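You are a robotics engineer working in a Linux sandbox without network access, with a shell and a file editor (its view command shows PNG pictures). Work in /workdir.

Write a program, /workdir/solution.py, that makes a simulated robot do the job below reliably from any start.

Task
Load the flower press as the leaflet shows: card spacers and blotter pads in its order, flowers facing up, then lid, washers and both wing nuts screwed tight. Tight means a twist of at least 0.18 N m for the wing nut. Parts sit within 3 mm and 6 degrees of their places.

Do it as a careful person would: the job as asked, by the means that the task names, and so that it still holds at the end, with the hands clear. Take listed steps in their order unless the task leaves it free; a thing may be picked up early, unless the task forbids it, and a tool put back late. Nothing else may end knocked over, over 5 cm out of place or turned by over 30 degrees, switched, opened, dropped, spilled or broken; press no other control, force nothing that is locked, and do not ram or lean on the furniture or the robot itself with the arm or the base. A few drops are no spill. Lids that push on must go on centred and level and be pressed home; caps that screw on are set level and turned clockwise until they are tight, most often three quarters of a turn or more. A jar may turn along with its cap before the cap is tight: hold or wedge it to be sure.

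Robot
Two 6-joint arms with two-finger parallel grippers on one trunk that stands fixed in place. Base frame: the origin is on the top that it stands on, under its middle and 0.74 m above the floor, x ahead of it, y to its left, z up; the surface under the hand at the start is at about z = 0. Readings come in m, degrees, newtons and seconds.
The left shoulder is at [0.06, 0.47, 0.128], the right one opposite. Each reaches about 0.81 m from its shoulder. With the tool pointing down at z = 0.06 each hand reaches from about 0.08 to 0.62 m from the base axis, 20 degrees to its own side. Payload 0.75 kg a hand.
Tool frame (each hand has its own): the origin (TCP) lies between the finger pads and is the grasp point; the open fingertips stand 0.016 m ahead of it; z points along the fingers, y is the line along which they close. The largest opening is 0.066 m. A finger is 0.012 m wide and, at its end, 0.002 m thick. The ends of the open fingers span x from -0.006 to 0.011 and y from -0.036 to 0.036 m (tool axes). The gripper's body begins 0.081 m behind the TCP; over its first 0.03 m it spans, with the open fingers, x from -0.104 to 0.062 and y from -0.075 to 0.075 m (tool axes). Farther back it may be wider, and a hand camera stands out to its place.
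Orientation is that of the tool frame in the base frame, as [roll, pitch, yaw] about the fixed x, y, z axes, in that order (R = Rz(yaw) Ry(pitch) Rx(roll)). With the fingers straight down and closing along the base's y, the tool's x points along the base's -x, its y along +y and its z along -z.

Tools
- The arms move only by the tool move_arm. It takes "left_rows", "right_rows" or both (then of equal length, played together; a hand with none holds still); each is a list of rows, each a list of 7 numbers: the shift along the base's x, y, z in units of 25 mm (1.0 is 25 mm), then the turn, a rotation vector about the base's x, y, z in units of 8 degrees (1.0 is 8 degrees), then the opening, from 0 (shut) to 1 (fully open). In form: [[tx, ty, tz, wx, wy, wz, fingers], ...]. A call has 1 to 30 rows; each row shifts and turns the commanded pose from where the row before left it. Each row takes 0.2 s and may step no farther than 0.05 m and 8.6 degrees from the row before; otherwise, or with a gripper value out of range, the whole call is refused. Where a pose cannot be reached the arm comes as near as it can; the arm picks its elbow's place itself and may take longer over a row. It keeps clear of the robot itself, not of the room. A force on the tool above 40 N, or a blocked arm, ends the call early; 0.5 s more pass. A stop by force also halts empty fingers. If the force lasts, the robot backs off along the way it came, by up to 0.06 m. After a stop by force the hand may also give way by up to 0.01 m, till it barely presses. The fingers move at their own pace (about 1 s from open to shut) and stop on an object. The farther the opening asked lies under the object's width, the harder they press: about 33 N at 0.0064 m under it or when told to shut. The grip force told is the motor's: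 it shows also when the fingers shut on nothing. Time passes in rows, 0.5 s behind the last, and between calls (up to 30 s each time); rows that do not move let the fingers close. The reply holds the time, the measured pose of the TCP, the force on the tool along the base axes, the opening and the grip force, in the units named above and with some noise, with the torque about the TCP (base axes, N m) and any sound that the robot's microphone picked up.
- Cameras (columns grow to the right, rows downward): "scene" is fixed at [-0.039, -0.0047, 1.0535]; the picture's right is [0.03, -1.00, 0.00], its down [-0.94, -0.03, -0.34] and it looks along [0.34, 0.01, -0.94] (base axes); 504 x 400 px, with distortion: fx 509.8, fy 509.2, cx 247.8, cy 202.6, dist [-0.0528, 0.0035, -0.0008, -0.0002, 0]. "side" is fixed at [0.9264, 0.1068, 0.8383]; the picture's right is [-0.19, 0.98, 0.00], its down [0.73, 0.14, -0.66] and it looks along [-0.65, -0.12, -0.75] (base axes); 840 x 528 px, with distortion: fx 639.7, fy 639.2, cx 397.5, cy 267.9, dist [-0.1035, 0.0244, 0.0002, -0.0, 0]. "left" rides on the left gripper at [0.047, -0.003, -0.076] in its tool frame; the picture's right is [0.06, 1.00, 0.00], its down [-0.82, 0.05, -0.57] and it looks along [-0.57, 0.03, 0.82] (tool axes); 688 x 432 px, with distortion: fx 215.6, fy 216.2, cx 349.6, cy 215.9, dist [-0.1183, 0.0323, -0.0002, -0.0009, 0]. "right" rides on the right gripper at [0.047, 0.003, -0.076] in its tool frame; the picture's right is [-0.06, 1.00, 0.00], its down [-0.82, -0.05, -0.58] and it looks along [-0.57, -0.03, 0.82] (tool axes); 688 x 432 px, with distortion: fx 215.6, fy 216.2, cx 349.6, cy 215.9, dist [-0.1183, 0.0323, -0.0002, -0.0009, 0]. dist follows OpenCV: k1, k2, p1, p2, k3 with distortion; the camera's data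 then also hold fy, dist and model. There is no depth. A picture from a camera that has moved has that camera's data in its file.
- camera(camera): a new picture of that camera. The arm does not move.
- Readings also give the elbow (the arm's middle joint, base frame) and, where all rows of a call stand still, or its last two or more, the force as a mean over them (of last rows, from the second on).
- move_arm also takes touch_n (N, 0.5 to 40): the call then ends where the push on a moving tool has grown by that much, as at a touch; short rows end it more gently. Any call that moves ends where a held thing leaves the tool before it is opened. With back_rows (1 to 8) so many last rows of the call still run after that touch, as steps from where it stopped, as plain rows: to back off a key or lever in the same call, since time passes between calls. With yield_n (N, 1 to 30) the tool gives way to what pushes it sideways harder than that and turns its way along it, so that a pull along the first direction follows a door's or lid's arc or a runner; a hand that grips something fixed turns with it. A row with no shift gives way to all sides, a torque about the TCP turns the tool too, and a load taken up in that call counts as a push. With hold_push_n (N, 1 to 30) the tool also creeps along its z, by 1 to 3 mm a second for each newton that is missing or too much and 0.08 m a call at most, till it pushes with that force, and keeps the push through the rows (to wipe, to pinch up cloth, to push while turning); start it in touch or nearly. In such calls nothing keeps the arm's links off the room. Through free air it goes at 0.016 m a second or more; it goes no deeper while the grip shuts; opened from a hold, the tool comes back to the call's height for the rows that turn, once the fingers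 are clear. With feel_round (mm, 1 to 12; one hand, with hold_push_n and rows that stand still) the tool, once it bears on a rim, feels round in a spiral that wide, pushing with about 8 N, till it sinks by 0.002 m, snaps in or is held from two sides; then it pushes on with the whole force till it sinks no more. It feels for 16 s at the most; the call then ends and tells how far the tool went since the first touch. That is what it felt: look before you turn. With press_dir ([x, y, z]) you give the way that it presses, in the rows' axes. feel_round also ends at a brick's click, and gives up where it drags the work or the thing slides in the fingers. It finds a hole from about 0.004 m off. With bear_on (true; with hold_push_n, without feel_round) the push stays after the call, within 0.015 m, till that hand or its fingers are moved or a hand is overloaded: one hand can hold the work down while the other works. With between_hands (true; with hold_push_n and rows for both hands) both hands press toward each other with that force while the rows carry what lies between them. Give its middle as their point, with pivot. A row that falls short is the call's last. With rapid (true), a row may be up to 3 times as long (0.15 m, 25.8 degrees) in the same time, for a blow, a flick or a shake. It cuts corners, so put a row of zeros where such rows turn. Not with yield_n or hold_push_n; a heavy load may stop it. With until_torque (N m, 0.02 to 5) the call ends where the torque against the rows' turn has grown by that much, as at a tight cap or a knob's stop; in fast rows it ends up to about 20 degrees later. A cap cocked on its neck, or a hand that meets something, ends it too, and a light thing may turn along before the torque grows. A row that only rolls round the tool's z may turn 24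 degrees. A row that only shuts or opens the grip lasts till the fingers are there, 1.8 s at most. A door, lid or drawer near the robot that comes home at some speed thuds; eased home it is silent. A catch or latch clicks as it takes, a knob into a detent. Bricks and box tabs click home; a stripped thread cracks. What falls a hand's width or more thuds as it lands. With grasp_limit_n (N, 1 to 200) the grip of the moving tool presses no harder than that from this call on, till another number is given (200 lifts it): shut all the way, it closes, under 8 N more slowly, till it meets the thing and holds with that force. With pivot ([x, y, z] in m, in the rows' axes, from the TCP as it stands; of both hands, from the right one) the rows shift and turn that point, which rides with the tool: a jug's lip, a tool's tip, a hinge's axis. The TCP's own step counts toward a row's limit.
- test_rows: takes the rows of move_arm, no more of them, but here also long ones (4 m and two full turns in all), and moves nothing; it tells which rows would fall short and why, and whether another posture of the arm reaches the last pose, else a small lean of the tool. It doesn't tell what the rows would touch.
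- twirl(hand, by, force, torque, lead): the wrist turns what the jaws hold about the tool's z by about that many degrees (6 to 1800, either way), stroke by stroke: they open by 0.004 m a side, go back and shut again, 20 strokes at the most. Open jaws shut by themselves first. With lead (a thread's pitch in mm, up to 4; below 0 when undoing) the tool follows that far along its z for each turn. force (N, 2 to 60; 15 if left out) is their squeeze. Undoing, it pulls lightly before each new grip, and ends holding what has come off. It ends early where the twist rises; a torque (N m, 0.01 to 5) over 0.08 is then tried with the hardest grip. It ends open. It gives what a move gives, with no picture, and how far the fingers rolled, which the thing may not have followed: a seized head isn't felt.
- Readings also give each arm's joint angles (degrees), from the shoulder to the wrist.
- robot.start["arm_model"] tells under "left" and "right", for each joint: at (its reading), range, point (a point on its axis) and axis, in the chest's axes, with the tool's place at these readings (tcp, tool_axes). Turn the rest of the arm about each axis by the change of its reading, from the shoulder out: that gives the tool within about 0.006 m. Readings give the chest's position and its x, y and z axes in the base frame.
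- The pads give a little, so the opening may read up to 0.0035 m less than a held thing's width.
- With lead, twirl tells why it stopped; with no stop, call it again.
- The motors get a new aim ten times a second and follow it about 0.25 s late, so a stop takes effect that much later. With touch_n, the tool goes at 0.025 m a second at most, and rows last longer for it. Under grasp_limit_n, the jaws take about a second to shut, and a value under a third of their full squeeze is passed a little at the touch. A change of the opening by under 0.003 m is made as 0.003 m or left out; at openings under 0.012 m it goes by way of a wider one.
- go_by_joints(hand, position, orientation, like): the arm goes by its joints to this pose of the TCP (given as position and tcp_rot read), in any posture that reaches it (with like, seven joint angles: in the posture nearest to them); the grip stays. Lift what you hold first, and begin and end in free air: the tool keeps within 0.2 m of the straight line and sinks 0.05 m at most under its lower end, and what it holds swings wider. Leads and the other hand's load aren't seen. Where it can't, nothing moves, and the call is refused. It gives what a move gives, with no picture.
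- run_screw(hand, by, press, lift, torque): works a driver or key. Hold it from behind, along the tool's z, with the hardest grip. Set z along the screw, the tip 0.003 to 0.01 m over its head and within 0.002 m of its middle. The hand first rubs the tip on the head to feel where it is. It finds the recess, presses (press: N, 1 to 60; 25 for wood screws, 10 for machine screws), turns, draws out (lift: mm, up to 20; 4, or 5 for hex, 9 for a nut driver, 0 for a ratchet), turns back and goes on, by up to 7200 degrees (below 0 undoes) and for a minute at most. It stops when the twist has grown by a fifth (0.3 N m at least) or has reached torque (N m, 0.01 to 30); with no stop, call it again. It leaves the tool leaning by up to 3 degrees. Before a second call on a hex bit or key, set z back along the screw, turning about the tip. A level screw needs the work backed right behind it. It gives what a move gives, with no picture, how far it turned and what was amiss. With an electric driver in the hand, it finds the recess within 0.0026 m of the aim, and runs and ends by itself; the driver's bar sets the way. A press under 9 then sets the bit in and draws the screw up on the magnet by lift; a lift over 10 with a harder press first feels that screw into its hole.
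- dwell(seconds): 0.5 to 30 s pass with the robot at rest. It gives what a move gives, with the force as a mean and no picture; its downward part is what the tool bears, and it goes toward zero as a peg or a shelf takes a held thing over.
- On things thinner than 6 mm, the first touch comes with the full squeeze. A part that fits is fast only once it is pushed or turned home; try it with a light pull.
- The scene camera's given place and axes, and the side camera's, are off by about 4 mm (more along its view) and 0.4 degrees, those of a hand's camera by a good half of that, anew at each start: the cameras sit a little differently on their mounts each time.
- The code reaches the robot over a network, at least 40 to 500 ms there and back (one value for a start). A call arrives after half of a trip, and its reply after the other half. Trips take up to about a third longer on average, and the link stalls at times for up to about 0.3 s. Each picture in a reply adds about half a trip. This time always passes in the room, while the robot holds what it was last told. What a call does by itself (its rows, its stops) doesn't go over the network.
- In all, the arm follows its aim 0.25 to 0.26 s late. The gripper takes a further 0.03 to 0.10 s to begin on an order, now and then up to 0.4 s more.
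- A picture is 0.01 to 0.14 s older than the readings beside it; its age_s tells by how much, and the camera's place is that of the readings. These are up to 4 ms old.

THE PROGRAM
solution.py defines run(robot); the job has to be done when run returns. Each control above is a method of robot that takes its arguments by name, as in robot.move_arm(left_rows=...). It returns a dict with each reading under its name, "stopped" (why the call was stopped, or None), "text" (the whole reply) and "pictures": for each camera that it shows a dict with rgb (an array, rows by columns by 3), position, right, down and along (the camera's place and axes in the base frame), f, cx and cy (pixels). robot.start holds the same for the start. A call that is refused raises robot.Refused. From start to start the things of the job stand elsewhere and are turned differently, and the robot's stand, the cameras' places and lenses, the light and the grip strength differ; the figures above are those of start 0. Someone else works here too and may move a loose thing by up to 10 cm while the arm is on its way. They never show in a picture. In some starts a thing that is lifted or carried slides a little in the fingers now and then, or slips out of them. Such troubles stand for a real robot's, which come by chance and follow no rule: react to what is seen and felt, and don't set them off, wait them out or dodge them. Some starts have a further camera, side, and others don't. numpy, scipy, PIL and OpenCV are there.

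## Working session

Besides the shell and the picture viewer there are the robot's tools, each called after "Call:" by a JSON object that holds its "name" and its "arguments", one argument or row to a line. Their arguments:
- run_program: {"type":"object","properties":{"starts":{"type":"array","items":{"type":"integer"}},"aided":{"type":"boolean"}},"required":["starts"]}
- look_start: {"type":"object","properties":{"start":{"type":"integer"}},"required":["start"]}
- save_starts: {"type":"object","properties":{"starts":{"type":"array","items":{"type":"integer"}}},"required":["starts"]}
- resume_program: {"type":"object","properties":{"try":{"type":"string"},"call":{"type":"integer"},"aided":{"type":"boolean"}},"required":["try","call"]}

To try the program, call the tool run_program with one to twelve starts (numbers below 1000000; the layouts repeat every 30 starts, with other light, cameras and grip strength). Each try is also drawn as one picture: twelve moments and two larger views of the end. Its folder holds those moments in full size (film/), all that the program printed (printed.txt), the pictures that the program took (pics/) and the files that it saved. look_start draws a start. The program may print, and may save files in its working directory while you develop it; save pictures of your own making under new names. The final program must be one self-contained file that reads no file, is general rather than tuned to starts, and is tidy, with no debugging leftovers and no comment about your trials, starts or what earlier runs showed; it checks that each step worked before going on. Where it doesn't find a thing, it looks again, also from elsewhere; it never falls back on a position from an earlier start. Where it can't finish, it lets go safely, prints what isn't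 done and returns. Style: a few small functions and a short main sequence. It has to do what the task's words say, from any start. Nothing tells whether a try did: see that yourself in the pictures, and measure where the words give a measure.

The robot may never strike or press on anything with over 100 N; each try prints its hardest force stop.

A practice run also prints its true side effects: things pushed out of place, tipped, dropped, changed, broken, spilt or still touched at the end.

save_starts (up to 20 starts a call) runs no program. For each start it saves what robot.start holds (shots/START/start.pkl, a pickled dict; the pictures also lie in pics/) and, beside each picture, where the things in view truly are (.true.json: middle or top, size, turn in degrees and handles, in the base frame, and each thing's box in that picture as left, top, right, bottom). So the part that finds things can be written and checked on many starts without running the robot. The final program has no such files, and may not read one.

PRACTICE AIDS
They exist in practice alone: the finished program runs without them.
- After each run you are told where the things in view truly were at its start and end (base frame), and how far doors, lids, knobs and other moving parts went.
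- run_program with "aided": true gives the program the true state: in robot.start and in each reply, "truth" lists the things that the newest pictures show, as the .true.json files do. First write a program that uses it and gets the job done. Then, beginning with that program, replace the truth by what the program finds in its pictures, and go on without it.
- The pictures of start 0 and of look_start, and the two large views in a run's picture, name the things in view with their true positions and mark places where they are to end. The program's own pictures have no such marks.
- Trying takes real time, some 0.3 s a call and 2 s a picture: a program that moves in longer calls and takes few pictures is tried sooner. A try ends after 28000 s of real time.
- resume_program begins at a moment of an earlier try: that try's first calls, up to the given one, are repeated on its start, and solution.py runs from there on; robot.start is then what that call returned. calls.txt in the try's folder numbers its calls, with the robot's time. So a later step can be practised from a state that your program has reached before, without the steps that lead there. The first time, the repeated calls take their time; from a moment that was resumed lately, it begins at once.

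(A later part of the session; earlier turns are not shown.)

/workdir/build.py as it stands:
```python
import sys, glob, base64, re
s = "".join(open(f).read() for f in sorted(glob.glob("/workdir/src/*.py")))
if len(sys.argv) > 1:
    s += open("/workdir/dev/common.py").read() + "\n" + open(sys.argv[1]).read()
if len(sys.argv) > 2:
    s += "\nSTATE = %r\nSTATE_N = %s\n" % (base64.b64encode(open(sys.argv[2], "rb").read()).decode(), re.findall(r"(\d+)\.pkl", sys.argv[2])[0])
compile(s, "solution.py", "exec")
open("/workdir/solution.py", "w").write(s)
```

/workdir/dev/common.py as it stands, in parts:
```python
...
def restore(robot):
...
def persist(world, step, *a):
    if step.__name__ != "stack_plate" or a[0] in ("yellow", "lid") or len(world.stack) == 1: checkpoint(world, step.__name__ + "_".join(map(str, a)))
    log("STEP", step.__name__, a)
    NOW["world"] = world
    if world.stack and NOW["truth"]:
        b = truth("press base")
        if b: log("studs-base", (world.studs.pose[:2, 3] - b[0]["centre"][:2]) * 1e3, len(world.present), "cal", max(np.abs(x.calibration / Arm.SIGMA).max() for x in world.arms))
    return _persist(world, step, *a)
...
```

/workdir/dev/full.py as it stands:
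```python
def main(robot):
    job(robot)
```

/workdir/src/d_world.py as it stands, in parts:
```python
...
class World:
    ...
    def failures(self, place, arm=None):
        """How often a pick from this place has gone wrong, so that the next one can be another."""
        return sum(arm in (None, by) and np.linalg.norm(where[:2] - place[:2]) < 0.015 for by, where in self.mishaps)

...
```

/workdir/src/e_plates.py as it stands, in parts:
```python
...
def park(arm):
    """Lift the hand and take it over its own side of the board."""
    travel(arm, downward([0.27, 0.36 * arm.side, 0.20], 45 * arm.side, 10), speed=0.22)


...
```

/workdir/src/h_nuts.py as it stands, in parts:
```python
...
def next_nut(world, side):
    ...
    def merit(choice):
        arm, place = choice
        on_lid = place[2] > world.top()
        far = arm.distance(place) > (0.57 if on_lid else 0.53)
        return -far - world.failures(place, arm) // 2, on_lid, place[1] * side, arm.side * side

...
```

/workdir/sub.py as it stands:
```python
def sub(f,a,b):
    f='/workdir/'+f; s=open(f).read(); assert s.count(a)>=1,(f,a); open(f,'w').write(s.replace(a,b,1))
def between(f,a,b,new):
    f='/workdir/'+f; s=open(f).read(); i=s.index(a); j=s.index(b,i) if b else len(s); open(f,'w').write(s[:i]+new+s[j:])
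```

```bash
cd /workdir && python3 - <<'E'
from sub import *
sub("src/h_nuts.py", "return -far - world.failures(place, arm) // 2,", "return -int(far) - world.failures(place, arm) // 2,")
E
cat > dev/tnuts.py <<'E'
def main(robot):
    world = restore(robot)
    for side in persist(world, nut_order):
        persist(world, fasten_nut, side)
    for arm in world.arms: park(arm)
E
python3 build.py dev/tnuts.py runs/028_start212/state_nut_order_391.pkl; cat src/i_screw.py
```

```text
# ---------------------------------------------------------------- screwing

def is_upright(arm):
    """Whether the nut is held by its wing tips with its axis along the fingers."""
    frame = arm.held.frame()
    return slant(frame) > 174 and abs(frame[1, 0]) > 0.95 and arm.width > NUT_SPAN - 0.004


def start_nut(world, side):
    """Get a nut upright into this side's hand, by way of the lid, and turn it on to the thread."""
    own = world.arm(side)
    for _ in range(8):
        arm, place = next_nut(world, side)
        if not pick_nut(world, arm, place):
            continue
        if arm is own and is_upright(arm):
            yaw = heading(world.stud(side) - arm.points[0]) + 150
            set_on_stud(world, arm, side, lambda: downward((0, 0, 0), yaw), 0.0025)
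            check_hold(world, arm)
            log("set on", (arm.held.pose()[:3, 3] - world.stud(side)) * 1e3, slant(arm.held.frame()))
            if not is_upright(arm):
                raise Failed("the wing nut has slid in the fingers")
            arm.held = None
            world.fastened.append(side)
            arm.roll(300, 15, 0.0)
            arm.grip(WIDE)
            return
        set_nut_down(world, arm, side)
    raise Failed("the wing nut does not come upright")


def nut_on_stud(world, arm, side):
    """The pose of the nut on this stud, seen from two sides, or from three if need be."""
    world.renew_studs(world.top() + THICKNESS["washer"])
    silhouettes, spread = [], np.r_[0.0015, 0.0015, 0.003, 0.01, 0.01, 0.3]
    for yaw in (-30, 60, 15):
        axis = world.stud(side)
        travel(arm, downward(axis + 0.04 * Z, heading(axis - arm.points[0]) + yaw), opening=WIDE, speed=0.1)
        view = world.look(arm)
        hide_kit(world, view, [])
        silhouettes.append(Silhouette(view, axis + 0.004 * Z))
        if len(silhouettes) > 1:
            guesses = [pose(axis - depth * Z) @ turn(Z, spin) for depth in (0.003, 0.009) for spin in range(0, 180, 15)]
            nut, fit = fit_nut(silhouettes, max(guesses, key=lambda T: sum(s.overlap(T) for s in silhouettes)), spread)
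            log("on stud", (nut[:3, 3] - axis) * 1e3, heading(nut[:3, 0]), "fit", fit, nutz())
            if fit > (0.7 if len(silhouettes) == 2 else 0.55):
                return nut
    world.fastened.remove(side)
    raise Failed("the wing nut has come off the stud")


def straddle(arm, nut):
    """Bring the open fingers down on either side of the wings; where the tool is to stay."""
    place = nut[:3, 3] + (0.005 + FINGERTIP) * Z
    yaw = heading(place - arm.points[0]) + 30
    goal = downward(place, yaw + wrap(heading(nut[:3, 0]) - yaw, 180))
    arm.go(shifted(goal, 0.008 * Z), opening=WIDE, speed=0.05)
    arm.settle(goal, within=(0.0015, 0.0015, 1.0))
    arm.lead = np.zeros(6)
    arm.follow([arm.q])
    return place


def draw_tight(arm, idle):
    """Turn on in small steps to the stroke's end; the torque, once it stays well above what counts as tight."""
    torques = [0.0]
    while arm.wrist() < WRIST_END - 4 and len(torques) < 40:
        arm.roll(7, 4, NARROW)
        torques.append(arm.torque[2] - idle)
        if min(torques[-2:]) > TIGHT + 0.08:
            log("tight", np.array(torques))
            return np.mean(torques[-2:])
    log("not tight", np.array(torques))
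    return None


def run_down(world, arm, place):
    """Push the wings round, half a turn a stroke, till the nut is tight; its torque.

    The fingers do not clamp the nut, so they cannot lift the press out of its holders.
    """
    idle, lowest = [WRIST_FRICTION], world.top() + THICKNESS["washer"] + 0.005 + FINGERTIP
    for _ in range(18):
        if arm.roll(WRIST_END - arm.wrist(), 22, NARROW, until_torque=0.1):
            log("seat", len(idle), arm.wrist(), (place - arm.tool()[:3, 3]) * 1e3, np.array(idle))
            torque = draw_tight(arm, np.median(idle))
            if torque:
                arm.roll(-20, 10, WIDE)
                return torque
        else:
            idle.append(arm.torque[2])
        place[2] = max(place[2] - PITCH / 2, lowest)
        log("stroke", (place - arm.tool()[:3, 3]) * 1e3, arm.width, arm.torque)
        arm.roll(-180 - WING_PLAY, 22, WIDE, shift=0.5 * (place - arm.tool()[:3, 3]))
    raise Failed("the wing nut does not get tight")


def fasten_nut(world, side):
    """Screw a wing nut tight on the stud at this side."""
    arm = world.arm(side)
    if side not in world.fastened:
        start_nut(world, side)
    take_turn(world, arm)
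    torque = run_down(world, arm, straddle(arm, nut_on_stud(world, arm, side)))
    let_go(arm, WIDE)
    arm.resync()
    if nut_on_stud(world, arm, side)[2, 3] > world.top() + THICKNESS["washer"] + 0.0045:
        raise Failed("the wing nut binds above its seat")
    world.tightened.append(side)
    print(f"The {arm.name} wing nut is tight at about {torque:.2f} N m.")


def nut_order(world):
    """The sides in the order in which they get their nuts.

    A hand sets a nut upright from its own end of the press, which has to be free for that.
    So the side that may need the other hand's help comes first.
    """
    seek_nuts(world)
    first = 1 if sum(place[1] for place in world.nuts) < 0 else -1
    return first, -first
```

Call:
{"name": "resume_program", "arguments": {
  "try": "028_start212",
  "call": 391,
  "aided": true
}}

```text
start 212: the program ran to its end; ended at 1202 s after 315 calls; force stops 0; side effects: none; picture: runs/029_start212/film.png
truly, at the start (base frame, m): card spacer middle [0.342, 0.235, 0.022], turned -90.0 degrees; blotter pad middle [0.419, -0.345, 0.022], turned -90.0 degrees; card spacer middle [0.265, -0.345, 0.022], turned -90.0 degrees; blotter pad middle [0.265, 0.235, 0.022], turned -90.0 degrees; card spacer middle [0.496, 0.235, 0.022], turned -90.0 degrees; blotter pad middle [0.42, -0.055, 0.022], turned -90.0 degrees; card spacer middle [0.342, -0.345, 0.022], turned -90.0 degrees; blotter pad middle [0.419, 0.235, 0.022], turned -90.0 degrees; card spacer middle [0.496, -0.345, 0.022], turned -90.0 degrees; press lid middle [0.498, -0.055, 0.025], turned -90.0 degrees; nylon washer middle [0.41, 0.092, 0.022], turned -90.0 degrees; nylon washer middle [0.41, -0.202, 0.022], turned -90.0 degrees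; wing nut middle [0.285, -0.086, 0.017], turned 96.0 degrees; wing nut middle [0.206, -0.405, 0.006], turned -121.0 degrees; press base middle [0.33, -0.055, 0.049], turned -90.0 degrees; flower press board middle [0.38, -0.055, 0.01], turned -90.0 degrees
truly, at the end (base frame, m): card spacer middle [0.33, -0.054, 0.06], turned -91.0 degrees; blotter pad middle [0.33, -0.055, 0.032], turned -91.0 degrees; card spacer middle [0.33, -0.054, 0.036], turned -91.0 degrees; blotter pad middle [0.329, -0.055, 0.04], turned -91.0 degrees; card spacer middle [0.329, -0.055, 0.044], turned -91.0 degrees; blotter pad middle [0.329, -0.054, 0.048], turned -90.0 degrees; card spacer middle [0.33, -0.054, 0.028], turned -91.0 degrees; blotter pad middle [0.329, -0.056, 0.056], turned -90.0 degrees; card spacer middle [0.329, -0.053, 0.052], turned -91.0 degrees; press lid middle [0.331, -0.053, 0.067], turned -91.0 degrees; nylon washer middle [0.33, 0.016, 0.074], turned -91.0 degrees; nylon washer middle [0.33, -0.124, 0.074], turned -84.0 degrees; wing nut middle [0.331, 0.016, 0.085], turned 138.0 degrees; wing nut middle [0.329, -0.124, 0.085], turned 23.0 degrees; press base middle [0.33, -0.054, 0.049], turned -91.0 degrees; flower press board middle [0.38, -0.055, 0.01], turned -90.0 degrees
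The left wing nut is tight at about 0.31 N m.
The right wing nut is tight at about 0.49 N m.
```

```bash
cd /workdir && grep -E "SETBACK|RECHECK|SOUND|tight" runs/029_start212/log.txt; python3 build.py dev/full.py
```

```text
[533 862] tight [ 0.   -0.07 -0.04  0.22  0.3   0.32]
[692 1177] tight [ 0.   -0.03 -0.01  0.23 -0.02 -0.02 -0.05  0.26  0.49  0.5 ]
```

Call:
{"name": "run_program", "arguments": {
  "starts": [222,225,226,235,241,253,258,259,263,266,268,269],
  "aided": true
}}

```text
start 222: the program ran to its end; ended at 1313 s after 647 calls; force stops 0; side effects: none; picture: runs/030_start222/film.png
truly, at the start (base frame, m): card spacer middle [0.342, 0.235, 0.022], turned -90.0 degrees; blotter pad middle [0.419, -0.345, 0.022], turned -90.0 degrees; card spacer middle [0.265, -0.345, 0.022], turned -90.0 degrees; blotter pad middle [0.265, 0.235, 0.022], turned -90.0 degrees; card spacer middle [0.496, 0.235, 0.022], turned -90.0 degrees; blotter pad middle [0.42, -0.055, 0.022], turned -90.0 degrees; card spacer middle [0.342, -0.345, 0.022], turned -90.0 degrees; blotter pad middle [0.419, 0.235, 0.022], turned -90.0 degrees; card spacer middle [0.496, -0.345, 0.022], turned -90.0 degrees; press lid middle [0.498, -0.055, 0.025], turned -90.0 degrees; nylon washer middle [0.41, 0.092, 0.022], turned -90.0 degrees; nylon washer middle [0.41, -0.202, 0.022], turned -90.0 degrees; wing nut middle [0.209, 0.082, 0.006], turned 78.0 degrees; wing nut middle [0.204, -0.047, 0.006], turned -78.0 degrees; press base middle [0.33, -0.055, 0.049], turned -90.0 degrees; flower press board middle [0.38, -0.055, 0.01], turned -90.0 degrees
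truly, at the end (base frame, m): card spacer middle [0.331, -0.056, 0.06], turned -91.0 degrees; blotter pad middle [0.33, -0.054, 0.032], turned -90.0 degrees; card spacer middle [0.33, -0.054, 0.028], turned -90.0 degrees; blotter pad middle [0.33, -0.054, 0.04], turned -91.0 degrees; card spacer middle [0.33, -0.055, 0.044], turned -90.0 degrees; blotter pad middle [0.331, -0.053, 0.048], turned -90.0 degrees; card spacer middle [0.33, -0.054, 0.036], turned -91.0 degrees; blotter pad middle [0.329, -0.056, 0.056], turned -91.0 degrees; card spacer middle [0.331, -0.054, 0.052], turned -90.0 degrees; press lid middle [0.329, -0.056, 0.067], turned -91.0 degrees; nylon washer middle [0.331, 0.015, 0.074], turned -91.0 degrees; nylon washer middle [0.329, -0.124, 0.074], turned -91.0 degrees; wing nut middle [0.331, 0.015, 0.085], turned 126.0 degrees; wing nut middle [0.329, -0.125, 0.085], turned -114.0 degrees; press base middle [0.33, -0.055, 0.049], turned -91.0 degrees; flower press board middle [0.38, -0.055, 0.01], turned -90.0 degrees
The right wing nut is tight at about 0.31 N m.
The left wing nut is tight at about 0.38 N m.
The press is loaded and screwed tight.

start 225: the program ran to its end; ended at 1566 s after 788 calls; force stops 0; side effects: none; picture: runs/030_start225/film.png
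truly, at the start (base frame, m): card spacer middle [0.342, 0.235, 0.022], turned -90.0 degrees; blotter pad middle [0.419, -0.345, 0.022], turned -90.0 degrees; card spacer middle [0.265, -0.345, 0.022], turned -90.0 degrees; blotter pad middle [0.265, 0.235, 0.022], turned -90.0 degrees; card spacer middle [0.496, 0.235, 0.022], turned -90.0 degrees; blotter pad middle [0.42, -0.055, 0.022], turned -90.0 degrees; card spacer middle [0.342, -0.345, 0.022], turned -90.0 degrees; blotter pad middle [0.419, 0.235, 0.022], turned -90.0 degrees; card spacer middle [0.496, -0.345, 0.022], turned -90.0 degrees; press lid middle [0.498, -0.055, 0.025], turned -90.0 degrees; nylon washer middle [0.41, 0.092, 0.022], turned -90.0 degrees; nylon washer middle [0.41, -0.202, 0.022], turned -90.0 degrees; wing nut middle [0.219, -0.136, 0.01], turned 33.0 degrees; wing nut middle [0.172, 0.105, 0.006], turned 138.0 degrees; press base middle [0.33, -0.055, 0.049], turned -90.0 degrees; flower press board middle [0.38, -0.055, 0.01], turned -90.0 degrees
truly, at the end (base frame, m): card spacer middle [0.33, -0.055, 0.06], turned -90.0 degrees; blotter pad middle [0.332, -0.053, 0.032], turned -90.0 degrees; card spacer middle [0.331, -0.053, 0.028], turned -90.0 degrees; blotter pad middle [0.331, -0.054, 0.04], turned -90.0 degrees; card spacer middle [0.331, -0.054, 0.044], turned -90.0 degrees; blotter pad middle [0.332, -0.054, 0.048], turned -90.0 degrees; card spacer middle [0.33, -0.053, 0.036], turned -90.0 degrees; blotter pad middle [0.33, -0.055, 0.056], turned -90.0 degrees; card spacer middle [0.33, -0.054, 0.052], turned -90.0 degrees; press lid middle [0.331, -0.054, 0.067], turned -90.0 degrees; nylon washer middle [0.33, 0.016, 0.074], turned -87.0 degrees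; nylon washer middle [0.332, -0.124, 0.074], turned -67.0 degrees; wing nut middle [0.296, -0.109, 0.02], turned -98.0 degrees; wing nut middle [0.331, 0.016, 0.085], turned 129.0 degrees; press base middle [0.331, -0.054, 0.049], turned -90.0 degrees; flower press board middle [0.38, -0.055, 0.01], turned -90.0 degrees
The left wing nut is tight at about 0.30 N m.
Not finished, as the fingers have missed the wing nut. Not fitted or not tight: wing nut.

start 226: the program ran to its end; ended at 1251 s after 727 calls; force stops 0; side effects: none; picture: runs/030_start226/film.png
truly, at the start (base frame, m): card spacer middle [0.292, 0.335, 0.022], turned -90.0 degrees; blotter pad middle [0.369, -0.245, 0.022], turned -90.0 degrees; card spacer middle [0.215, -0.245, 0.022], turned -90.0 degrees; blotter pad middle [0.215, 0.335, 0.022], turned -90.0 degrees; card spacer middle [0.446, 0.335, 0.022], turned -90.0 degrees; blotter pad middle [0.37, 0.045, 0.022], turned -90.0 degrees; card spacer middle [0.292, -0.245, 0.022], turned -90.0 degrees; blotter pad middle [0.369, 0.335, 0.022], turned -90.0 degrees; card spacer middle [0.446, -0.245, 0.022], turned -90.0 degrees; press lid middle [0.448, 0.045, 0.025], turned -90.0 degrees; nylon washer middle [0.36, 0.192, 0.022], turned -90.0 degrees; nylon washer middle [0.36, -0.102, 0.022], turned -90.0 degrees; wing nut middle [0.221, 0.174, 0.017], turned 119.0 degrees; wing nut middle [0.152, 0.1, 0.006], turned 2.0 degrees; press base middle [0.28, 0.045, 0.049], turned -90.0 degrees; flower press board middle [0.33, 0.045, 0.01], turned -90.0 degrees
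truly, at the end (base frame, m): card spacer middle [0.279, 0.044, 0.052], turned -91.0 degrees; blotter pad middle [0.279, 0.045, 0.032], turned -91.0 degrees; card spacer middle [0.279, 0.046, 0.028], turned -91.0 degrees; blotter pad middle [0.279, 0.044, 0.04], turned -91.0 degrees; card spacer middle [0.279, 0.044, 0.044], turned -91.0 degrees; blotter pad middle [0.279, 0.045, 0.048], turned -91.0 degrees; card spacer middle [0.279, 0.044, 0.036], turned -91.0 degrees; blotter pad middle [0.281, 0.045, 0.056], turned -91.0 degrees; card spacer middle [0.279, 0.046, 0.06], turned -91.0 degrees; press lid middle [0.28, 0.045, 0.067], turned -90.0 degrees; nylon washer middle [0.281, 0.116, 0.074], turned -88.0 degrees; nylon washer middle [0.279, -0.024, 0.074], turned -90.0 degrees; wing nut middle [0.279, -0.024, 0.085], turned 90.0 degrees; wing nut middle [0.281, 0.116, 0.085], turned 141.0 degrees; press base middle [0.28, 0.046, 0.049], turned -91.0 degrees; flower press board middle [0.33, 0.045, 0.01], turned -90.0 degrees
The right wing nut is tight at about 0.29 N m.
The left wing nut is tight at about 0.33 N m.
The press is loaded and screwed tight.

start 235: the program ran to its end; ended at 1987 s after 960 calls; force stops 0; side effects: none; picture: runs/030_start235/film.png
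truly, at the start (base frame, m): card spacer middle [0.292, 0.335, 0.022], turned -90.0 degrees; blotter pad middle [0.369, -0.245, 0.022], turned -90.0 degrees; card spacer middle [0.215, -0.245, 0.022], turned -90.0 degrees; blotter pad middle [0.215, 0.335, 0.022], turned -90.0 degrees; card spacer middle [0.446, 0.335, 0.022], turned -90.0 degrees; blotter pad middle [0.37, 0.045, 0.022], turned -90.0 degrees; card spacer middle [0.292, -0.245, 0.022], turned -90.0 degrees; blotter pad middle [0.369, 0.335, 0.022], turned -90.0 degrees; card spacer middle [0.446, -0.245, 0.022], turned -90.0 degrees; press lid middle [0.448, 0.045, 0.025], turned -90.0 degrees; nylon washer middle [0.36, 0.192, 0.022], turned -90.0 degrees; nylon washer middle [0.36, -0.102, 0.022], turned -90.0 degrees; wing nut middle [0.219, 0.071, 0.017], turned 155.0 degrees; wing nut middle [0.161, -0.059, 0.008], turned 140.0 degrees; press base middle [0.28, 0.045, 0.049], turned -90.0 degrees; flower press board middle [0.33, 0.045, 0.01], turned -90.0 degrees
truly, at the end (base frame, m): card spacer middle [0.279, 0.044, 0.052], turned -91.0 degrees; blotter pad middle [0.279, 0.046, 0.032], turned -91.0 degrees; card spacer middle [0.279, 0.045, 0.028], turned -91.0 degrees; blotter pad middle [0.279, 0.044, 0.04], turned -91.0 degrees; card spacer middle [0.28, 0.044, 0.044], turned -91.0 degrees; blotter pad middle [0.28, 0.044, 0.048], turned -91.0 degrees; card spacer middle [0.279, 0.045, 0.036], turned -91.0 degrees; blotter pad middle [0.279, 0.044, 0.056], turned -91.0 degrees; card spacer middle [0.28, 0.046, 0.06], turned -91.0 degrees; press lid middle [0.279, 0.044, 0.067], turned -91.0 degrees; nylon washer middle [0.28, 0.115, 0.074], turned -89.0 degrees; nylon washer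 middle [0.279, -0.024, 0.074], turned -91.0 degrees; wing nut middle [0.279, -0.025, 0.085], turned 76.0 degrees; wing nut middle [0.281, 0.115, 0.085], turned -46.0 degrees; press base middle [0.28, 0.045, 0.049], turned -91.0 degrees; flower press board middle [0.33, 0.045, 0.01], turned -90.0 degrees
The right wing nut is tight at about 0.29 N m.
The left wing nut is tight at about 0.38 N m.
The press is loaded and screwed tight.

start 241: the program ran to its end; ended at 1304 s after 658 calls; force stops 0; side effects: none; picture: runs/030_start241/film.png
truly, at the start (base frame, m): card spacer middle [0.342, 0.235, 0.022], turned -90.0 degrees; blotter pad middle [0.419, -0.345, 0.022], turned -90.0 degrees; card spacer middle [0.265, -0.345, 0.022], turned -90.0 degrees; blotter pad middle [0.265, 0.235, 0.022], turned -90.0 degrees; card spacer middle [0.496, 0.235, 0.022], turned -90.0 degrees; blotter pad middle [0.42, -0.055, 0.022], turned -90.0 degrees; card spacer middle [0.342, -0.345, 0.022], turned -90.0 degrees; blotter pad middle [0.419, 0.235, 0.022], turned -90.0 degrees; card spacer middle [0.496, -0.345, 0.022], turned -90.0 degrees; press lid middle [0.498, -0.055, 0.025], turned -90.0 degrees; nylon washer middle [0.41, 0.092, 0.022], turned -90.0 degrees; nylon washer middle [0.41, -0.202, 0.022], turned -90.0 degrees; wing nut middle [0.196, -0.129, 0.006], turned -163.0 degrees; wing nut middle [0.244, -0.075, 0.017], turned 98.0 degrees; press base middle [0.33, -0.055, 0.049], turned -90.0 degrees; flower press board middle [0.38, -0.055, 0.01], turned -90.0 degrees
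truly, at the end (base frame, m): card spacer middle [0.33, -0.056, 0.044], turned -90.0 degrees; blotter pad middle [0.329, -0.054, 0.032], turned -90.0 degrees; card spacer middle [0.33, -0.055, 0.052], turned -91.0 degrees; blotter pad middle [0.331, -0.056, 0.04], turned -90.0 degrees; card spacer middle [0.329, -0.056, 0.06], turned -91.0 degrees; blotter pad middle [0.33, -0.054, 0.048], turned -91.0 degrees; card spacer middle [0.329, -0.056, 0.036], turned -90.0 degrees; blotter pad middle [0.33, -0.056, 0.056], turned -90.0 degrees; card spacer middle [0.33, -0.056, 0.028], turned -91.0 degrees; press lid middle [0.33, -0.055, 0.067], turned -91.0 degrees; nylon washer middle [0.331, 0.015, 0.074], turned -98.0 degrees; nylon washer middle [0.33, -0.124, 0.074], turned -90.0 degrees; wing nut middle [0.329, -0.125, 0.085], turned -112.0 degrees; wing nut middle [0.331, 0.015, 0.085], turned 84.0 degrees; press base middle [0.33, -0.055, 0.049], turned -91.0 degrees; flower press board middle [0.38, -0.055, 0.01], turned -90.0 degrees
The left wing nut is tight at about 0.31 N m.
The right wing nut is tight at about 0.34 N m.
The press is loaded and screwed tight.

start 253: the program ran to its end; ended at 1136 s after 658 calls; force stops 0; side effects: none; picture: runs/030_start253/film.png
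truly, at the start (base frame, m): card spacer middle [0.342, 0.235, 0.022], turned -90.0 degrees; blotter pad middle [0.419, -0.345, 0.022], turned -90.0 degrees; card spacer middle [0.265, -0.345, 0.022], turned -90.0 degrees; blotter pad middle [0.265, 0.235, 0.022], turned -90.0 degrees; card spacer middle [0.496, 0.235, 0.022], turned -90.0 degrees; blotter pad middle [0.42, -0.055, 0.022], turned -90.0 degrees; card spacer middle [0.342, -0.345, 0.022], turned -90.0 degrees; blotter pad middle [0.419, 0.235, 0.022], turned -90.0 degrees; card spacer middle [0.496, -0.345, 0.022], turned -90.0 degrees; press lid middle [0.498, -0.055, 0.025], turned -90.0 degrees; nylon washer middle [0.41, 0.092, 0.022], turned -90.0 degrees; nylon washer middle [0.41, -0.202, 0.022], turned -90.0 degrees; wing nut middle [0.21, -0.222, 0.005], turned -90.0 degrees; wing nut middle [0.248, -0.055, 0.017], turned -167.0 degrees; press base middle [0.33, -0.055, 0.049], turned -90.0 degrees; flower press board middle [0.38, -0.055, 0.01], turned -90.0 degrees
truly, at the end (base frame, m): card spacer middle [0.331, -0.056, 0.06], turned -90.0 degrees; blotter pad middle [0.331, -0.054, 0.032], turned -90.0 degrees; card spacer middle [0.331, -0.054, 0.028], turned -91.0 degrees; blotter pad middle [0.33, -0.056, 0.04], turned -90.0 degrees; card spacer middle [0.33, -0.055, 0.044], turned -90.0 degrees; blotter pad middle [0.331, -0.054, 0.048], turned -90.0 degrees; card spacer middle [0.33, -0.056, 0.036], turned -90.0 degrees; blotter pad middle [0.329, -0.056, 0.056], turned -90.0 degrees; card spacer middle [0.33, -0.054, 0.052], turned -91.0 degrees; press lid middle [0.33, -0.054, 0.067], turned -90.0 degrees; nylon washer middle [0.33, 0.015, 0.074], turned -94.0 degrees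; nylon washer middle [0.329, -0.124, 0.074], turned -97.0 degrees; wing nut middle [0.329, -0.125, 0.085], turned 64.0 degrees; wing nut middle [0.331, 0.015, 0.085], turned 123.0 degrees; press base middle [0.33, -0.055, 0.049], turned -91.0 degrees; flower press board middle [0.38, -0.055, 0.01], turned -90.0 degrees
The left wing nut is tight at about 0.41 N m.
The right wing nut is tight at about 0.30 N m.
The press is loaded and screwed tight.

start 258: the program ran to its end; ended at 1157 s after 626 calls; force stops 0; side effects: none; picture: runs/030_start258/film.png
truly, at the start (base frame, m): card spacer middle [0.342, 0.235, 0.022], turned -90.0 degrees; blotter pad middle [0.419, -0.345, 0.022], turned -90.0 degrees; card spacer middle [0.265, -0.345, 0.022], turned -90.0 degrees; blotter pad middle [0.265, 0.235, 0.022], turned -90.0 degrees; card spacer middle [0.496, 0.235, 0.022], turned -90.0 degrees; blotter pad middle [0.42, -0.055, 0.022], turned -90.0 degrees; card spacer middle [0.342, -0.345, 0.022], turned -90.0 degrees; blotter pad middle [0.419, 0.235, 0.022], turned -90.0 degrees; card spacer middle [0.496, -0.345, 0.022], turned -90.0 degrees; press lid middle [0.498, -0.055, 0.025], turned -90.0 degrees; nylon washer middle [0.41, 0.092, 0.022], turned -90.0 degrees; nylon washer middle [0.41, -0.202, 0.022], turned -90.0 degrees; wing nut middle [0.19, -0.016, 0.006], turned 52.0 degrees; wing nut middle [0.189, -0.194, 0.006], turned -96.0 degrees; press base middle [0.33, -0.055, 0.049], turned -90.0 degrees; flower press board middle [0.38, -0.055, 0.01], turned -90.0 degrees
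truly, at the end (base frame, m): card spacer middle [0.33, -0.056, 0.044], turned -91.0 degrees; blotter pad middle [0.33, -0.055, 0.032], turned -91.0 degrees; card spacer middle [0.33, -0.054, 0.052], turned -90.0 degrees; blotter pad middle [0.331, -0.056, 0.04], turned -91.0 degrees; card spacer middle [0.329, -0.056, 0.06], turned -90.0 degrees; blotter pad middle [0.329, -0.053, 0.048], turned -90.0 degrees; card spacer middle [0.33, -0.055, 0.036], turned -91.0 degrees; blotter pad middle [0.33, -0.056, 0.056], turned -90.0 degrees; card spacer middle [0.331, -0.055, 0.028], turned -91.0 degrees; press lid middle [0.33, -0.054, 0.067], turned -90.0 degrees; nylon washer middle [0.33, 0.015, 0.074], turned -90.0 degrees; nylon washer middle [0.33, -0.125, 0.074], turned -92.0 degrees; wing nut middle [0.331, 0.016, 0.085], turned -40.0 degrees; wing nut middle [0.329, -0.124, 0.085], turned -112.0 degrees; press base middle [0.33, -0.054, 0.049], turned -91.0 degrees; flower press board middle [0.38, -0.055, 0.01], turned -90.0 degrees
The left wing nut is tight at about 0.32 N m.
The right wing nut is tight at about 0.34 N m.
The press is loaded and screwed tight.

start 259: the program ran to its end; ended at 1421 s after 654 calls; force stops 0; side effects: none; picture: runs/030_start259/film.png
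truly, at the start (base frame, m): card spacer middle [0.342, 0.235, 0.022], turned -90.0 degrees; blotter pad middle [0.419, -0.345, 0.022], turned -90.0 degrees; card spacer middle [0.265, -0.345, 0.022], turned -90.0 degrees; blotter pad middle [0.265, 0.235, 0.022], turned -90.0 degrees; card spacer middle [0.496, 0.235, 0.022], turned -90.0 degrees; blotter pad middle [0.42, -0.055, 0.022], turned -90.0 degrees; card spacer middle [0.342, -0.345, 0.022], turned -90.0 degrees; blotter pad middle [0.419, 0.235, 0.022], turned -90.0 degrees; card spacer middle [0.496, -0.345, 0.022], turned -90.0 degrees; press lid middle [0.498, -0.055, 0.025], turned -90.0 degrees; nylon washer middle [0.41, 0.092, 0.022], turned -90.0 degrees; nylon washer middle [0.41, -0.202, 0.022], turned -90.0 degrees; wing nut middle [0.186, 0.021, 0.006], turned 1.0 degrees; wing nut middle [0.175, -0.277, 0.006], turned -128.0 degrees; press base middle [0.33, -0.055, 0.049], turned -90.0 degrees; flower press board middle [0.38, -0.055, 0.01], turned -90.0 degrees
truly, at the end (base frame, m): card spacer middle [0.33, -0.055, 0.06], turned -90.0 degrees; blotter pad middle [0.331, -0.055, 0.032], turned -91.0 degrees; card spacer middle [0.331, -0.054, 0.028], turned -91.0 degrees; blotter pad middle [0.331, -0.056, 0.04], turned -91.0 degrees; card spacer middle [0.329, -0.055, 0.044], turned -91.0 degrees; blotter pad middle [0.33, -0.054, 0.048], turned -90.0 degrees; card spacer middle [0.33, -0.056, 0.036], turned -91.0 degrees; blotter pad middle [0.329, -0.055, 0.056], turned -90.0 degrees; card spacer middle [0.329, -0.055, 0.052], turned -91.0 degrees; press lid middle [0.329, -0.055, 0.067], turned -90.0 degrees; nylon washer middle [0.33, 0.016, 0.074], turned -89.0 degrees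; nylon washer middle [0.329, -0.124, 0.074], turned -91.0 degrees; wing nut middle [0.331, 0.016, 0.085], turned 136.0 degrees; wing nut middle [0.329, -0.124, 0.085], turned -127.0 degrees; press base middle [0.33, -0.054, 0.049], turned -91.0 degrees; flower press board middle [0.38, -0.055, 0.01], turned -90.0 degrees
The left wing nut is tight at about 0.29 N m.
The right wing nut is tight at about 0.38 N m.
The press is loaded and screwed tight.

start 263: the program ran to its end; ended at 1169 s after 625 calls; force stops 0; side effects: none; picture: runs/030_start263/film.png
truly, at the start (base frame, m): card spacer middle [0.342, 0.235, 0.022], turned -90.0 degrees; blotter pad middle [0.419, -0.345, 0.022], turned -90.0 degrees; card spacer middle [0.265, -0.345, 0.022], turned -90.0 degrees; blotter pad middle [0.265, 0.235, 0.022], turned -90.0 degrees; card spacer middle [0.496, 0.235, 0.022], turned -90.0 degrees; blotter pad middle [0.42, -0.055, 0.022], turned -90.0 degrees; card spacer middle [0.342, -0.345, 0.022], turned -90.0 degrees; blotter pad middle [0.419, 0.235, 0.022], turned -90.0 degrees; card spacer middle [0.496, -0.345, 0.022], turned -90.0 degrees; press lid middle [0.498, -0.055, 0.025], turned -90.0 degrees; nylon washer middle [0.41, 0.092, 0.022], turned -90.0 degrees; nylon washer middle [0.41, -0.202, 0.022], turned -90.0 degrees; wing nut middle [0.186, 0.18, 0.006], turned 38.0 degrees; wing nut middle [0.187, 0.008, 0.006], turned 102.0 degrees; press base middle [0.33, -0.055, 0.049], turned -90.0 degrees; flower press board middle [0.38, -0.055, 0.01], turned -90.0 degrees
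truly, at the end (base frame, m): card spacer middle [0.329, -0.054, 0.06], turned -90.0 degrees; blotter pad middle [0.331, -0.054, 0.032], turned -90.0 degrees; card spacer middle [0.331, -0.055, 0.028], turned -90.0 degrees; blotter pad middle [0.329, -0.055, 0.04], turned -90.0 degrees; card spacer middle [0.329, -0.055, 0.044], turned -90.0 degrees; blotter pad middle [0.329, -0.054, 0.048], turned -90.0 degrees; card spacer middle [0.33, -0.054, 0.036], turned -90.0 degrees; blotter pad middle [0.329, -0.055, 0.056], turned -90.0 degrees; card spacer middle [0.329, -0.054, 0.052], turned -90.0 degrees; press lid middle [0.329, -0.053, 0.067], turned -91.0 degrees; nylon washer middle [0.331, 0.015, 0.074], turned -72.0 degrees; nylon washer middle [0.329, -0.124, 0.074], turned -67.0 degrees; wing nut middle [0.331, 0.016, 0.085], turned -54.0 degrees; wing nut middle [0.329, -0.124, 0.085], turned -122.0 degrees; press base middle [0.33, -0.054, 0.049], turned -91.0 degrees; flower press board middle [0.38, -0.055, 0.01], turned -90.0 degrees
The right wing nut is tight at about 0.35 N m.
The left wing nut is tight at about 0.35 N m.
The press is loaded and screwed tight.

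start 266: the program ran to its end; ended at 1246 s after 671 calls; force stops 0; side effects: none; picture: runs/030_start266/film.png
truly, at the start (base frame, m): card spacer middle [0.342, 0.235, 0.022], turned -90.0 degrees; blotter pad middle [0.419, -0.345, 0.022], turned -90.0 degrees; card spacer middle [0.265, -0.345, 0.022], turned -90.0 degrees; blotter pad middle [0.265, 0.235, 0.022], turned -90.0 degrees; card spacer middle [0.496, 0.235, 0.022], turned -90.0 degrees; blotter pad middle [0.42, -0.055, 0.022], turned -90.0 degrees; card spacer middle [0.342, -0.345, 0.022], turned -90.0 degrees; blotter pad middle [0.419, 0.235, 0.022], turned -90.0 degrees; card spacer middle [0.496, -0.345, 0.022], turned -90.0 degrees; press lid middle [0.498, -0.055, 0.025], turned -90.0 degrees; nylon washer middle [0.41, 0.092, 0.022], turned -90.0 degrees; nylon washer middle [0.41, -0.202, 0.022], turned -90.0 degrees; wing nut middle [0.239, 0.099, 0.017], turned 159.0 degrees; wing nut middle [0.207, -0.308, 0.005], turned 1.0 degrees; press base middle [0.33, -0.055, 0.049], turned -90.0 degrees; flower press board middle [0.38, -0.055, 0.01], turned -90.0 degrees
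truly, at the end (base frame, m): card spacer middle [0.329, -0.056, 0.044], turned -90.0 degrees; blotter pad middle [0.331, -0.054, 0.032], turned -90.0 degrees; card spacer middle [0.33, -0.054, 0.052], turned -90.0 degrees; blotter pad middle [0.33, -0.054, 0.04], turned -90.0 degrees; card spacer middle [0.33, -0.056, 0.06], turned -91.0 degrees; blotter pad middle [0.33, -0.054, 0.048], turned -90.0 degrees; card spacer middle [0.329, -0.055, 0.036], turned -90.0 degrees; blotter pad middle [0.329, -0.056, 0.056], turned -91.0 degrees; card spacer middle [0.331, -0.054, 0.028], turned -90.0 degrees; press lid middle [0.329, -0.054, 0.067], turned -90.0 degrees; nylon washer middle [0.331, 0.015, 0.074], turned -89.0 degrees; nylon washer middle [0.329, -0.124, 0.074], turned -94.0 degrees; wing nut middle [0.331, 0.015, 0.085], turned 134.0 degrees; wing nut middle [0.329, -0.125, 0.085], turned -115.0 degrees; press base middle [0.33, -0.055, 0.049], turned -91.0 degrees; flower press board middle [0.38, -0.055, 0.01], turned -90.0 degrees
The left wing nut is tight at about 0.39 N m.
The right wing nut is tight at about 0.36 N m.
The press is loaded and screwed tight.

start 268: the program ran to its end; ended at 1178 s after 629 calls; force stops 0; side effects: none; picture: runs/030_start268/film.png
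truly, at the start (base frame, m): card spacer middle [0.342, 0.235, 0.022], turned -90.0 degrees; blotter pad middle [0.419, -0.345, 0.022], turned -90.0 degrees; card spacer middle [0.265, -0.345, 0.022], turned -90.0 degrees; blotter pad middle [0.265, 0.235, 0.022], turned -90.0 degrees; card spacer middle [0.496, 0.235, 0.022], turned -90.0 degrees; blotter pad middle [0.42, -0.055, 0.022], turned -90.0 degrees; card spacer middle [0.342, -0.345, 0.022], turned -90.0 degrees; blotter pad middle [0.419, 0.235, 0.022], turned -90.0 degrees; card spacer middle [0.496, -0.345, 0.022], turned -90.0 degrees; press lid middle [0.498, -0.055, 0.025], turned -90.0 degrees; nylon washer middle [0.41, 0.092, 0.022], turned -90.0 degrees; nylon washer middle [0.41, -0.202, 0.022], turned -90.0 degrees; wing nut middle [0.161, 0.064, 0.006], turned -120.0 degrees; wing nut middle [0.173, 0.005, 0.006], turned -110.0 degrees; press base middle [0.33, -0.055, 0.049], turned -90.0 degrees; flower press board middle [0.38, -0.055, 0.01], turned -90.0 degrees
truly, at the end (base frame, m): card spacer middle [0.329, -0.055, 0.044], turned -90.0 degrees; blotter pad middle [0.331, -0.055, 0.032], turned -90.0 degrees; card spacer middle [0.33, -0.055, 0.052], turned -90.0 degrees; blotter pad middle [0.329, -0.056, 0.04], turned -91.0 degrees; card spacer middle [0.329, -0.055, 0.06], turned -90.0 degrees; blotter pad middle [0.329, -0.055, 0.048], turned -90.0 degrees; card spacer middle [0.329, -0.056, 0.036], turned -91.0 degrees; blotter pad middle [0.329, -0.055, 0.056], turned -90.0 degrees; card spacer middle [0.33, -0.055, 0.028], turned -90.0 degrees; press lid middle [0.331, -0.054, 0.067], turned -90.0 degrees; nylon washer middle [0.33, 0.015, 0.074], turned -91.0 degrees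; nylon washer middle [0.329, -0.124, 0.074], turned -91.0 degrees; wing nut middle [0.331, 0.016, 0.085], turned -48.0 degrees; wing nut middle [0.329, -0.124, 0.085], turned -108.0 degrees; press base middle [0.33, -0.054, 0.049], turned -91.0 degrees; flower press board middle [0.38, -0.055, 0.01], turned -90.0 degrees
The right wing nut is tight at about 0.30 N m.
The left wing nut is tight at about 0.32 N m.
The press is loaded and screwed tight.

start 269: the program ran to its end; ended at 1113 s after 632 calls; force stops 0; side effects: none; picture: runs/030_start269/film.png
truly, at the start (base frame, m): card spacer middle [0.342, 0.235, 0.022], turned -90.0 degrees; blotter pad middle [0.419, -0.345, 0.022], turned -90.0 degrees; card spacer middle [0.265, -0.345, 0.022], turned -90.0 degrees; blotter pad middle [0.265, 0.235, 0.022], turned -90.0 degrees; card spacer middle [0.496, 0.235, 0.022], turned -90.0 degrees; blotter pad middle [0.42, -0.055, 0.022], turned -90.0 degrees; card spacer middle [0.342, -0.345, 0.022], turned -90.0 degrees; blotter pad middle [0.419, 0.235, 0.022], turned -90.0 degrees; card spacer middle [0.496, -0.345, 0.022], turned -90.0 degrees; press lid middle [0.498, -0.055, 0.025], turned -90.0 degrees; nylon washer middle [0.41, 0.092, 0.022], turned -90.0 degrees; nylon washer middle [0.41, -0.202, 0.022], turned -90.0 degrees; wing nut middle [0.261, -0.185, 0.017], turned 179.0 degrees; wing nut middle [0.251, -0.073, 0.017], turned -134.0 degrees; press base middle [0.33, -0.055, 0.049], turned -90.0 degrees; flower press board middle [0.38, -0.055, 0.01], turned -90.0 degrees
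truly, at the end (base frame, m): card spacer middle [0.33, -0.055, 0.044], turned -91.0 degrees; blotter pad middle [0.331, -0.055, 0.032], turned -91.0 degrees; card spacer middle [0.331, -0.054, 0.052], turned -91.0 degrees; blotter pad middle [0.33, -0.054, 0.04], turned -91.0 degrees; card spacer middle [0.329, -0.055, 0.06], turned -91.0 degrees; blotter pad middle [0.331, -0.054, 0.048], turned -91.0 degrees; card spacer middle [0.33, -0.054, 0.036], turned -91.0 degrees; blotter pad middle [0.331, -0.055, 0.056], turned -91.0 degrees; card spacer middle [0.331, -0.055, 0.028], turned -91.0 degrees; press lid middle [0.33, -0.055, 0.067], turned -91.0 degrees; nylon washer middle [0.33, 0.015, 0.074], turned -91.0 degrees; nylon washer middle [0.329, -0.124, 0.074], turned -90.0 degrees; wing nut middle [0.329, -0.125, 0.085], turned -111.0 degrees; wing nut middle [0.331, 0.015, 0.085], turned 135.0 degrees; press base middle [0.33, -0.055, 0.049], turned -91.0 degrees; flower press board middle [0.38, -0.055, 0.01], turned -90.0 degrees
The left wing nut is tight at about 0.37 N m.
The right wing nut is tight at about 0.32 N m.
The press is loaded and screwed tight.
```

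```bash
cd /workdir; for d in runs/030_*; do echo "== $d"; grep -E "SETBACK|SOUND|STOP" $d/log.txt | grep -v "move_arm.*torque\|twist" | cut -c1-150; done
```

```text
== runs/030_start222
== runs/030_start225
[313 530] STOP move_arm stopped in row 7 (right hand): the held thing left the tool; the commanded pose is now the measured one
[313 530] SETBACK stack_plate ('lid',) stopped in row 7 (right hand): the held thing left the tool
[612 1173] STOP move_arm stopped in row 13 (right hand): the held thing left the tool; the commanded pose is now the measured one
[612 1173] SOUND thud
[612 1173] SETBACK fasten_nut (-1,) stopped in row 13 (right hand): the held thing left the tool
[642 1234] SETBACK fasten_nut (-1,) the fingers have missed the wing nut
[669 1297] SETBACK fasten_nut (-1,) the fingers have missed the wing nut
[684 1329] SETBACK fasten_nut (-1,) there is no room to grasp a wing nut
[713 1388] SETBACK fasten_nut (-1,) the fingers have missed the wing nut
[735 1443] SETBACK fasten_nut (-1,) there is no room to grasp a wing nut
[750 1481] SETBACK fasten_nut (-1,) there is no room to grasp a wing nut
[777 1541] SETBACK fasten_nut (-1,) the fingers have missed the wing nut
== runs/030_start226
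[404 585] SETBACK fasten_nut (-1,) the wing nut is not where it was
[450 667] STOP move_arm stopped in row 6 (left hand): the held thing left the tool; the commanded pose is now the measured one
[450 667] SETBACK fasten_nut (-1,) stopped in row 6 (left hand): the held thing left the tool
== runs/030_start235
[282 465] STOP move_arm stopped in row 1 (right hand): the held thing left the tool; the commanded pose is now the measured one
[282 465] SETBACK stack_plate ('card',) stopped in row 1 (right hand): the held thing left the tool
[420 708] SETBACK fasten_nut (-1,) the right hand cannot reach [ 0.15 -0.04  0.12]
[446 766] SETBACK fasten_nut (-1,) the right hand cannot reach [ 0.14 -0.07  0.12]
[470 819] STOP move_arm stopped in row 2 (right hand): the held thing left the tool; the commanded pose is now the measured one
[494 869] SETBACK fasten_nut (-1,) the fingers have missed the wing nut
[542 972] SETBACK fasten_nut (-1,) the fingers have missed the wing nut
[719 1404] SETBACK fasten_nut (1,) there is no room to grasp a wing nut
[733 1424] SETBACK fasten_nut (1,) there is no room to grasp a wing nut
[748 1452] SETBACK fasten_nut (1,) there is no room to grasp a wing nut
[762 1475] SETBACK fasten_nut (1,) there is no room to grasp a wing nut
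[789 1532] STOP move_arm stopped in row 5 (right hand): the held thing left the tool; the commanded pose is now the measured one
[789 1532] SETBACK fasten_nut (1,) stopped in row 5 (right hand): the held thing left the tool
[834 1673] SETBACK fasten_nut (1,) the fingers have missed the wing nut
== runs/030_start241
== runs/030_start253
== runs/030_start258
== runs/030_start259
== runs/030_start263
== runs/030_start266
== runs/030_start268
[614 1152] STOP move_arm stopped in row 4 (left hand): the held thing left the tool; the commanded pose is now the measured one
== runs/030_start269
```

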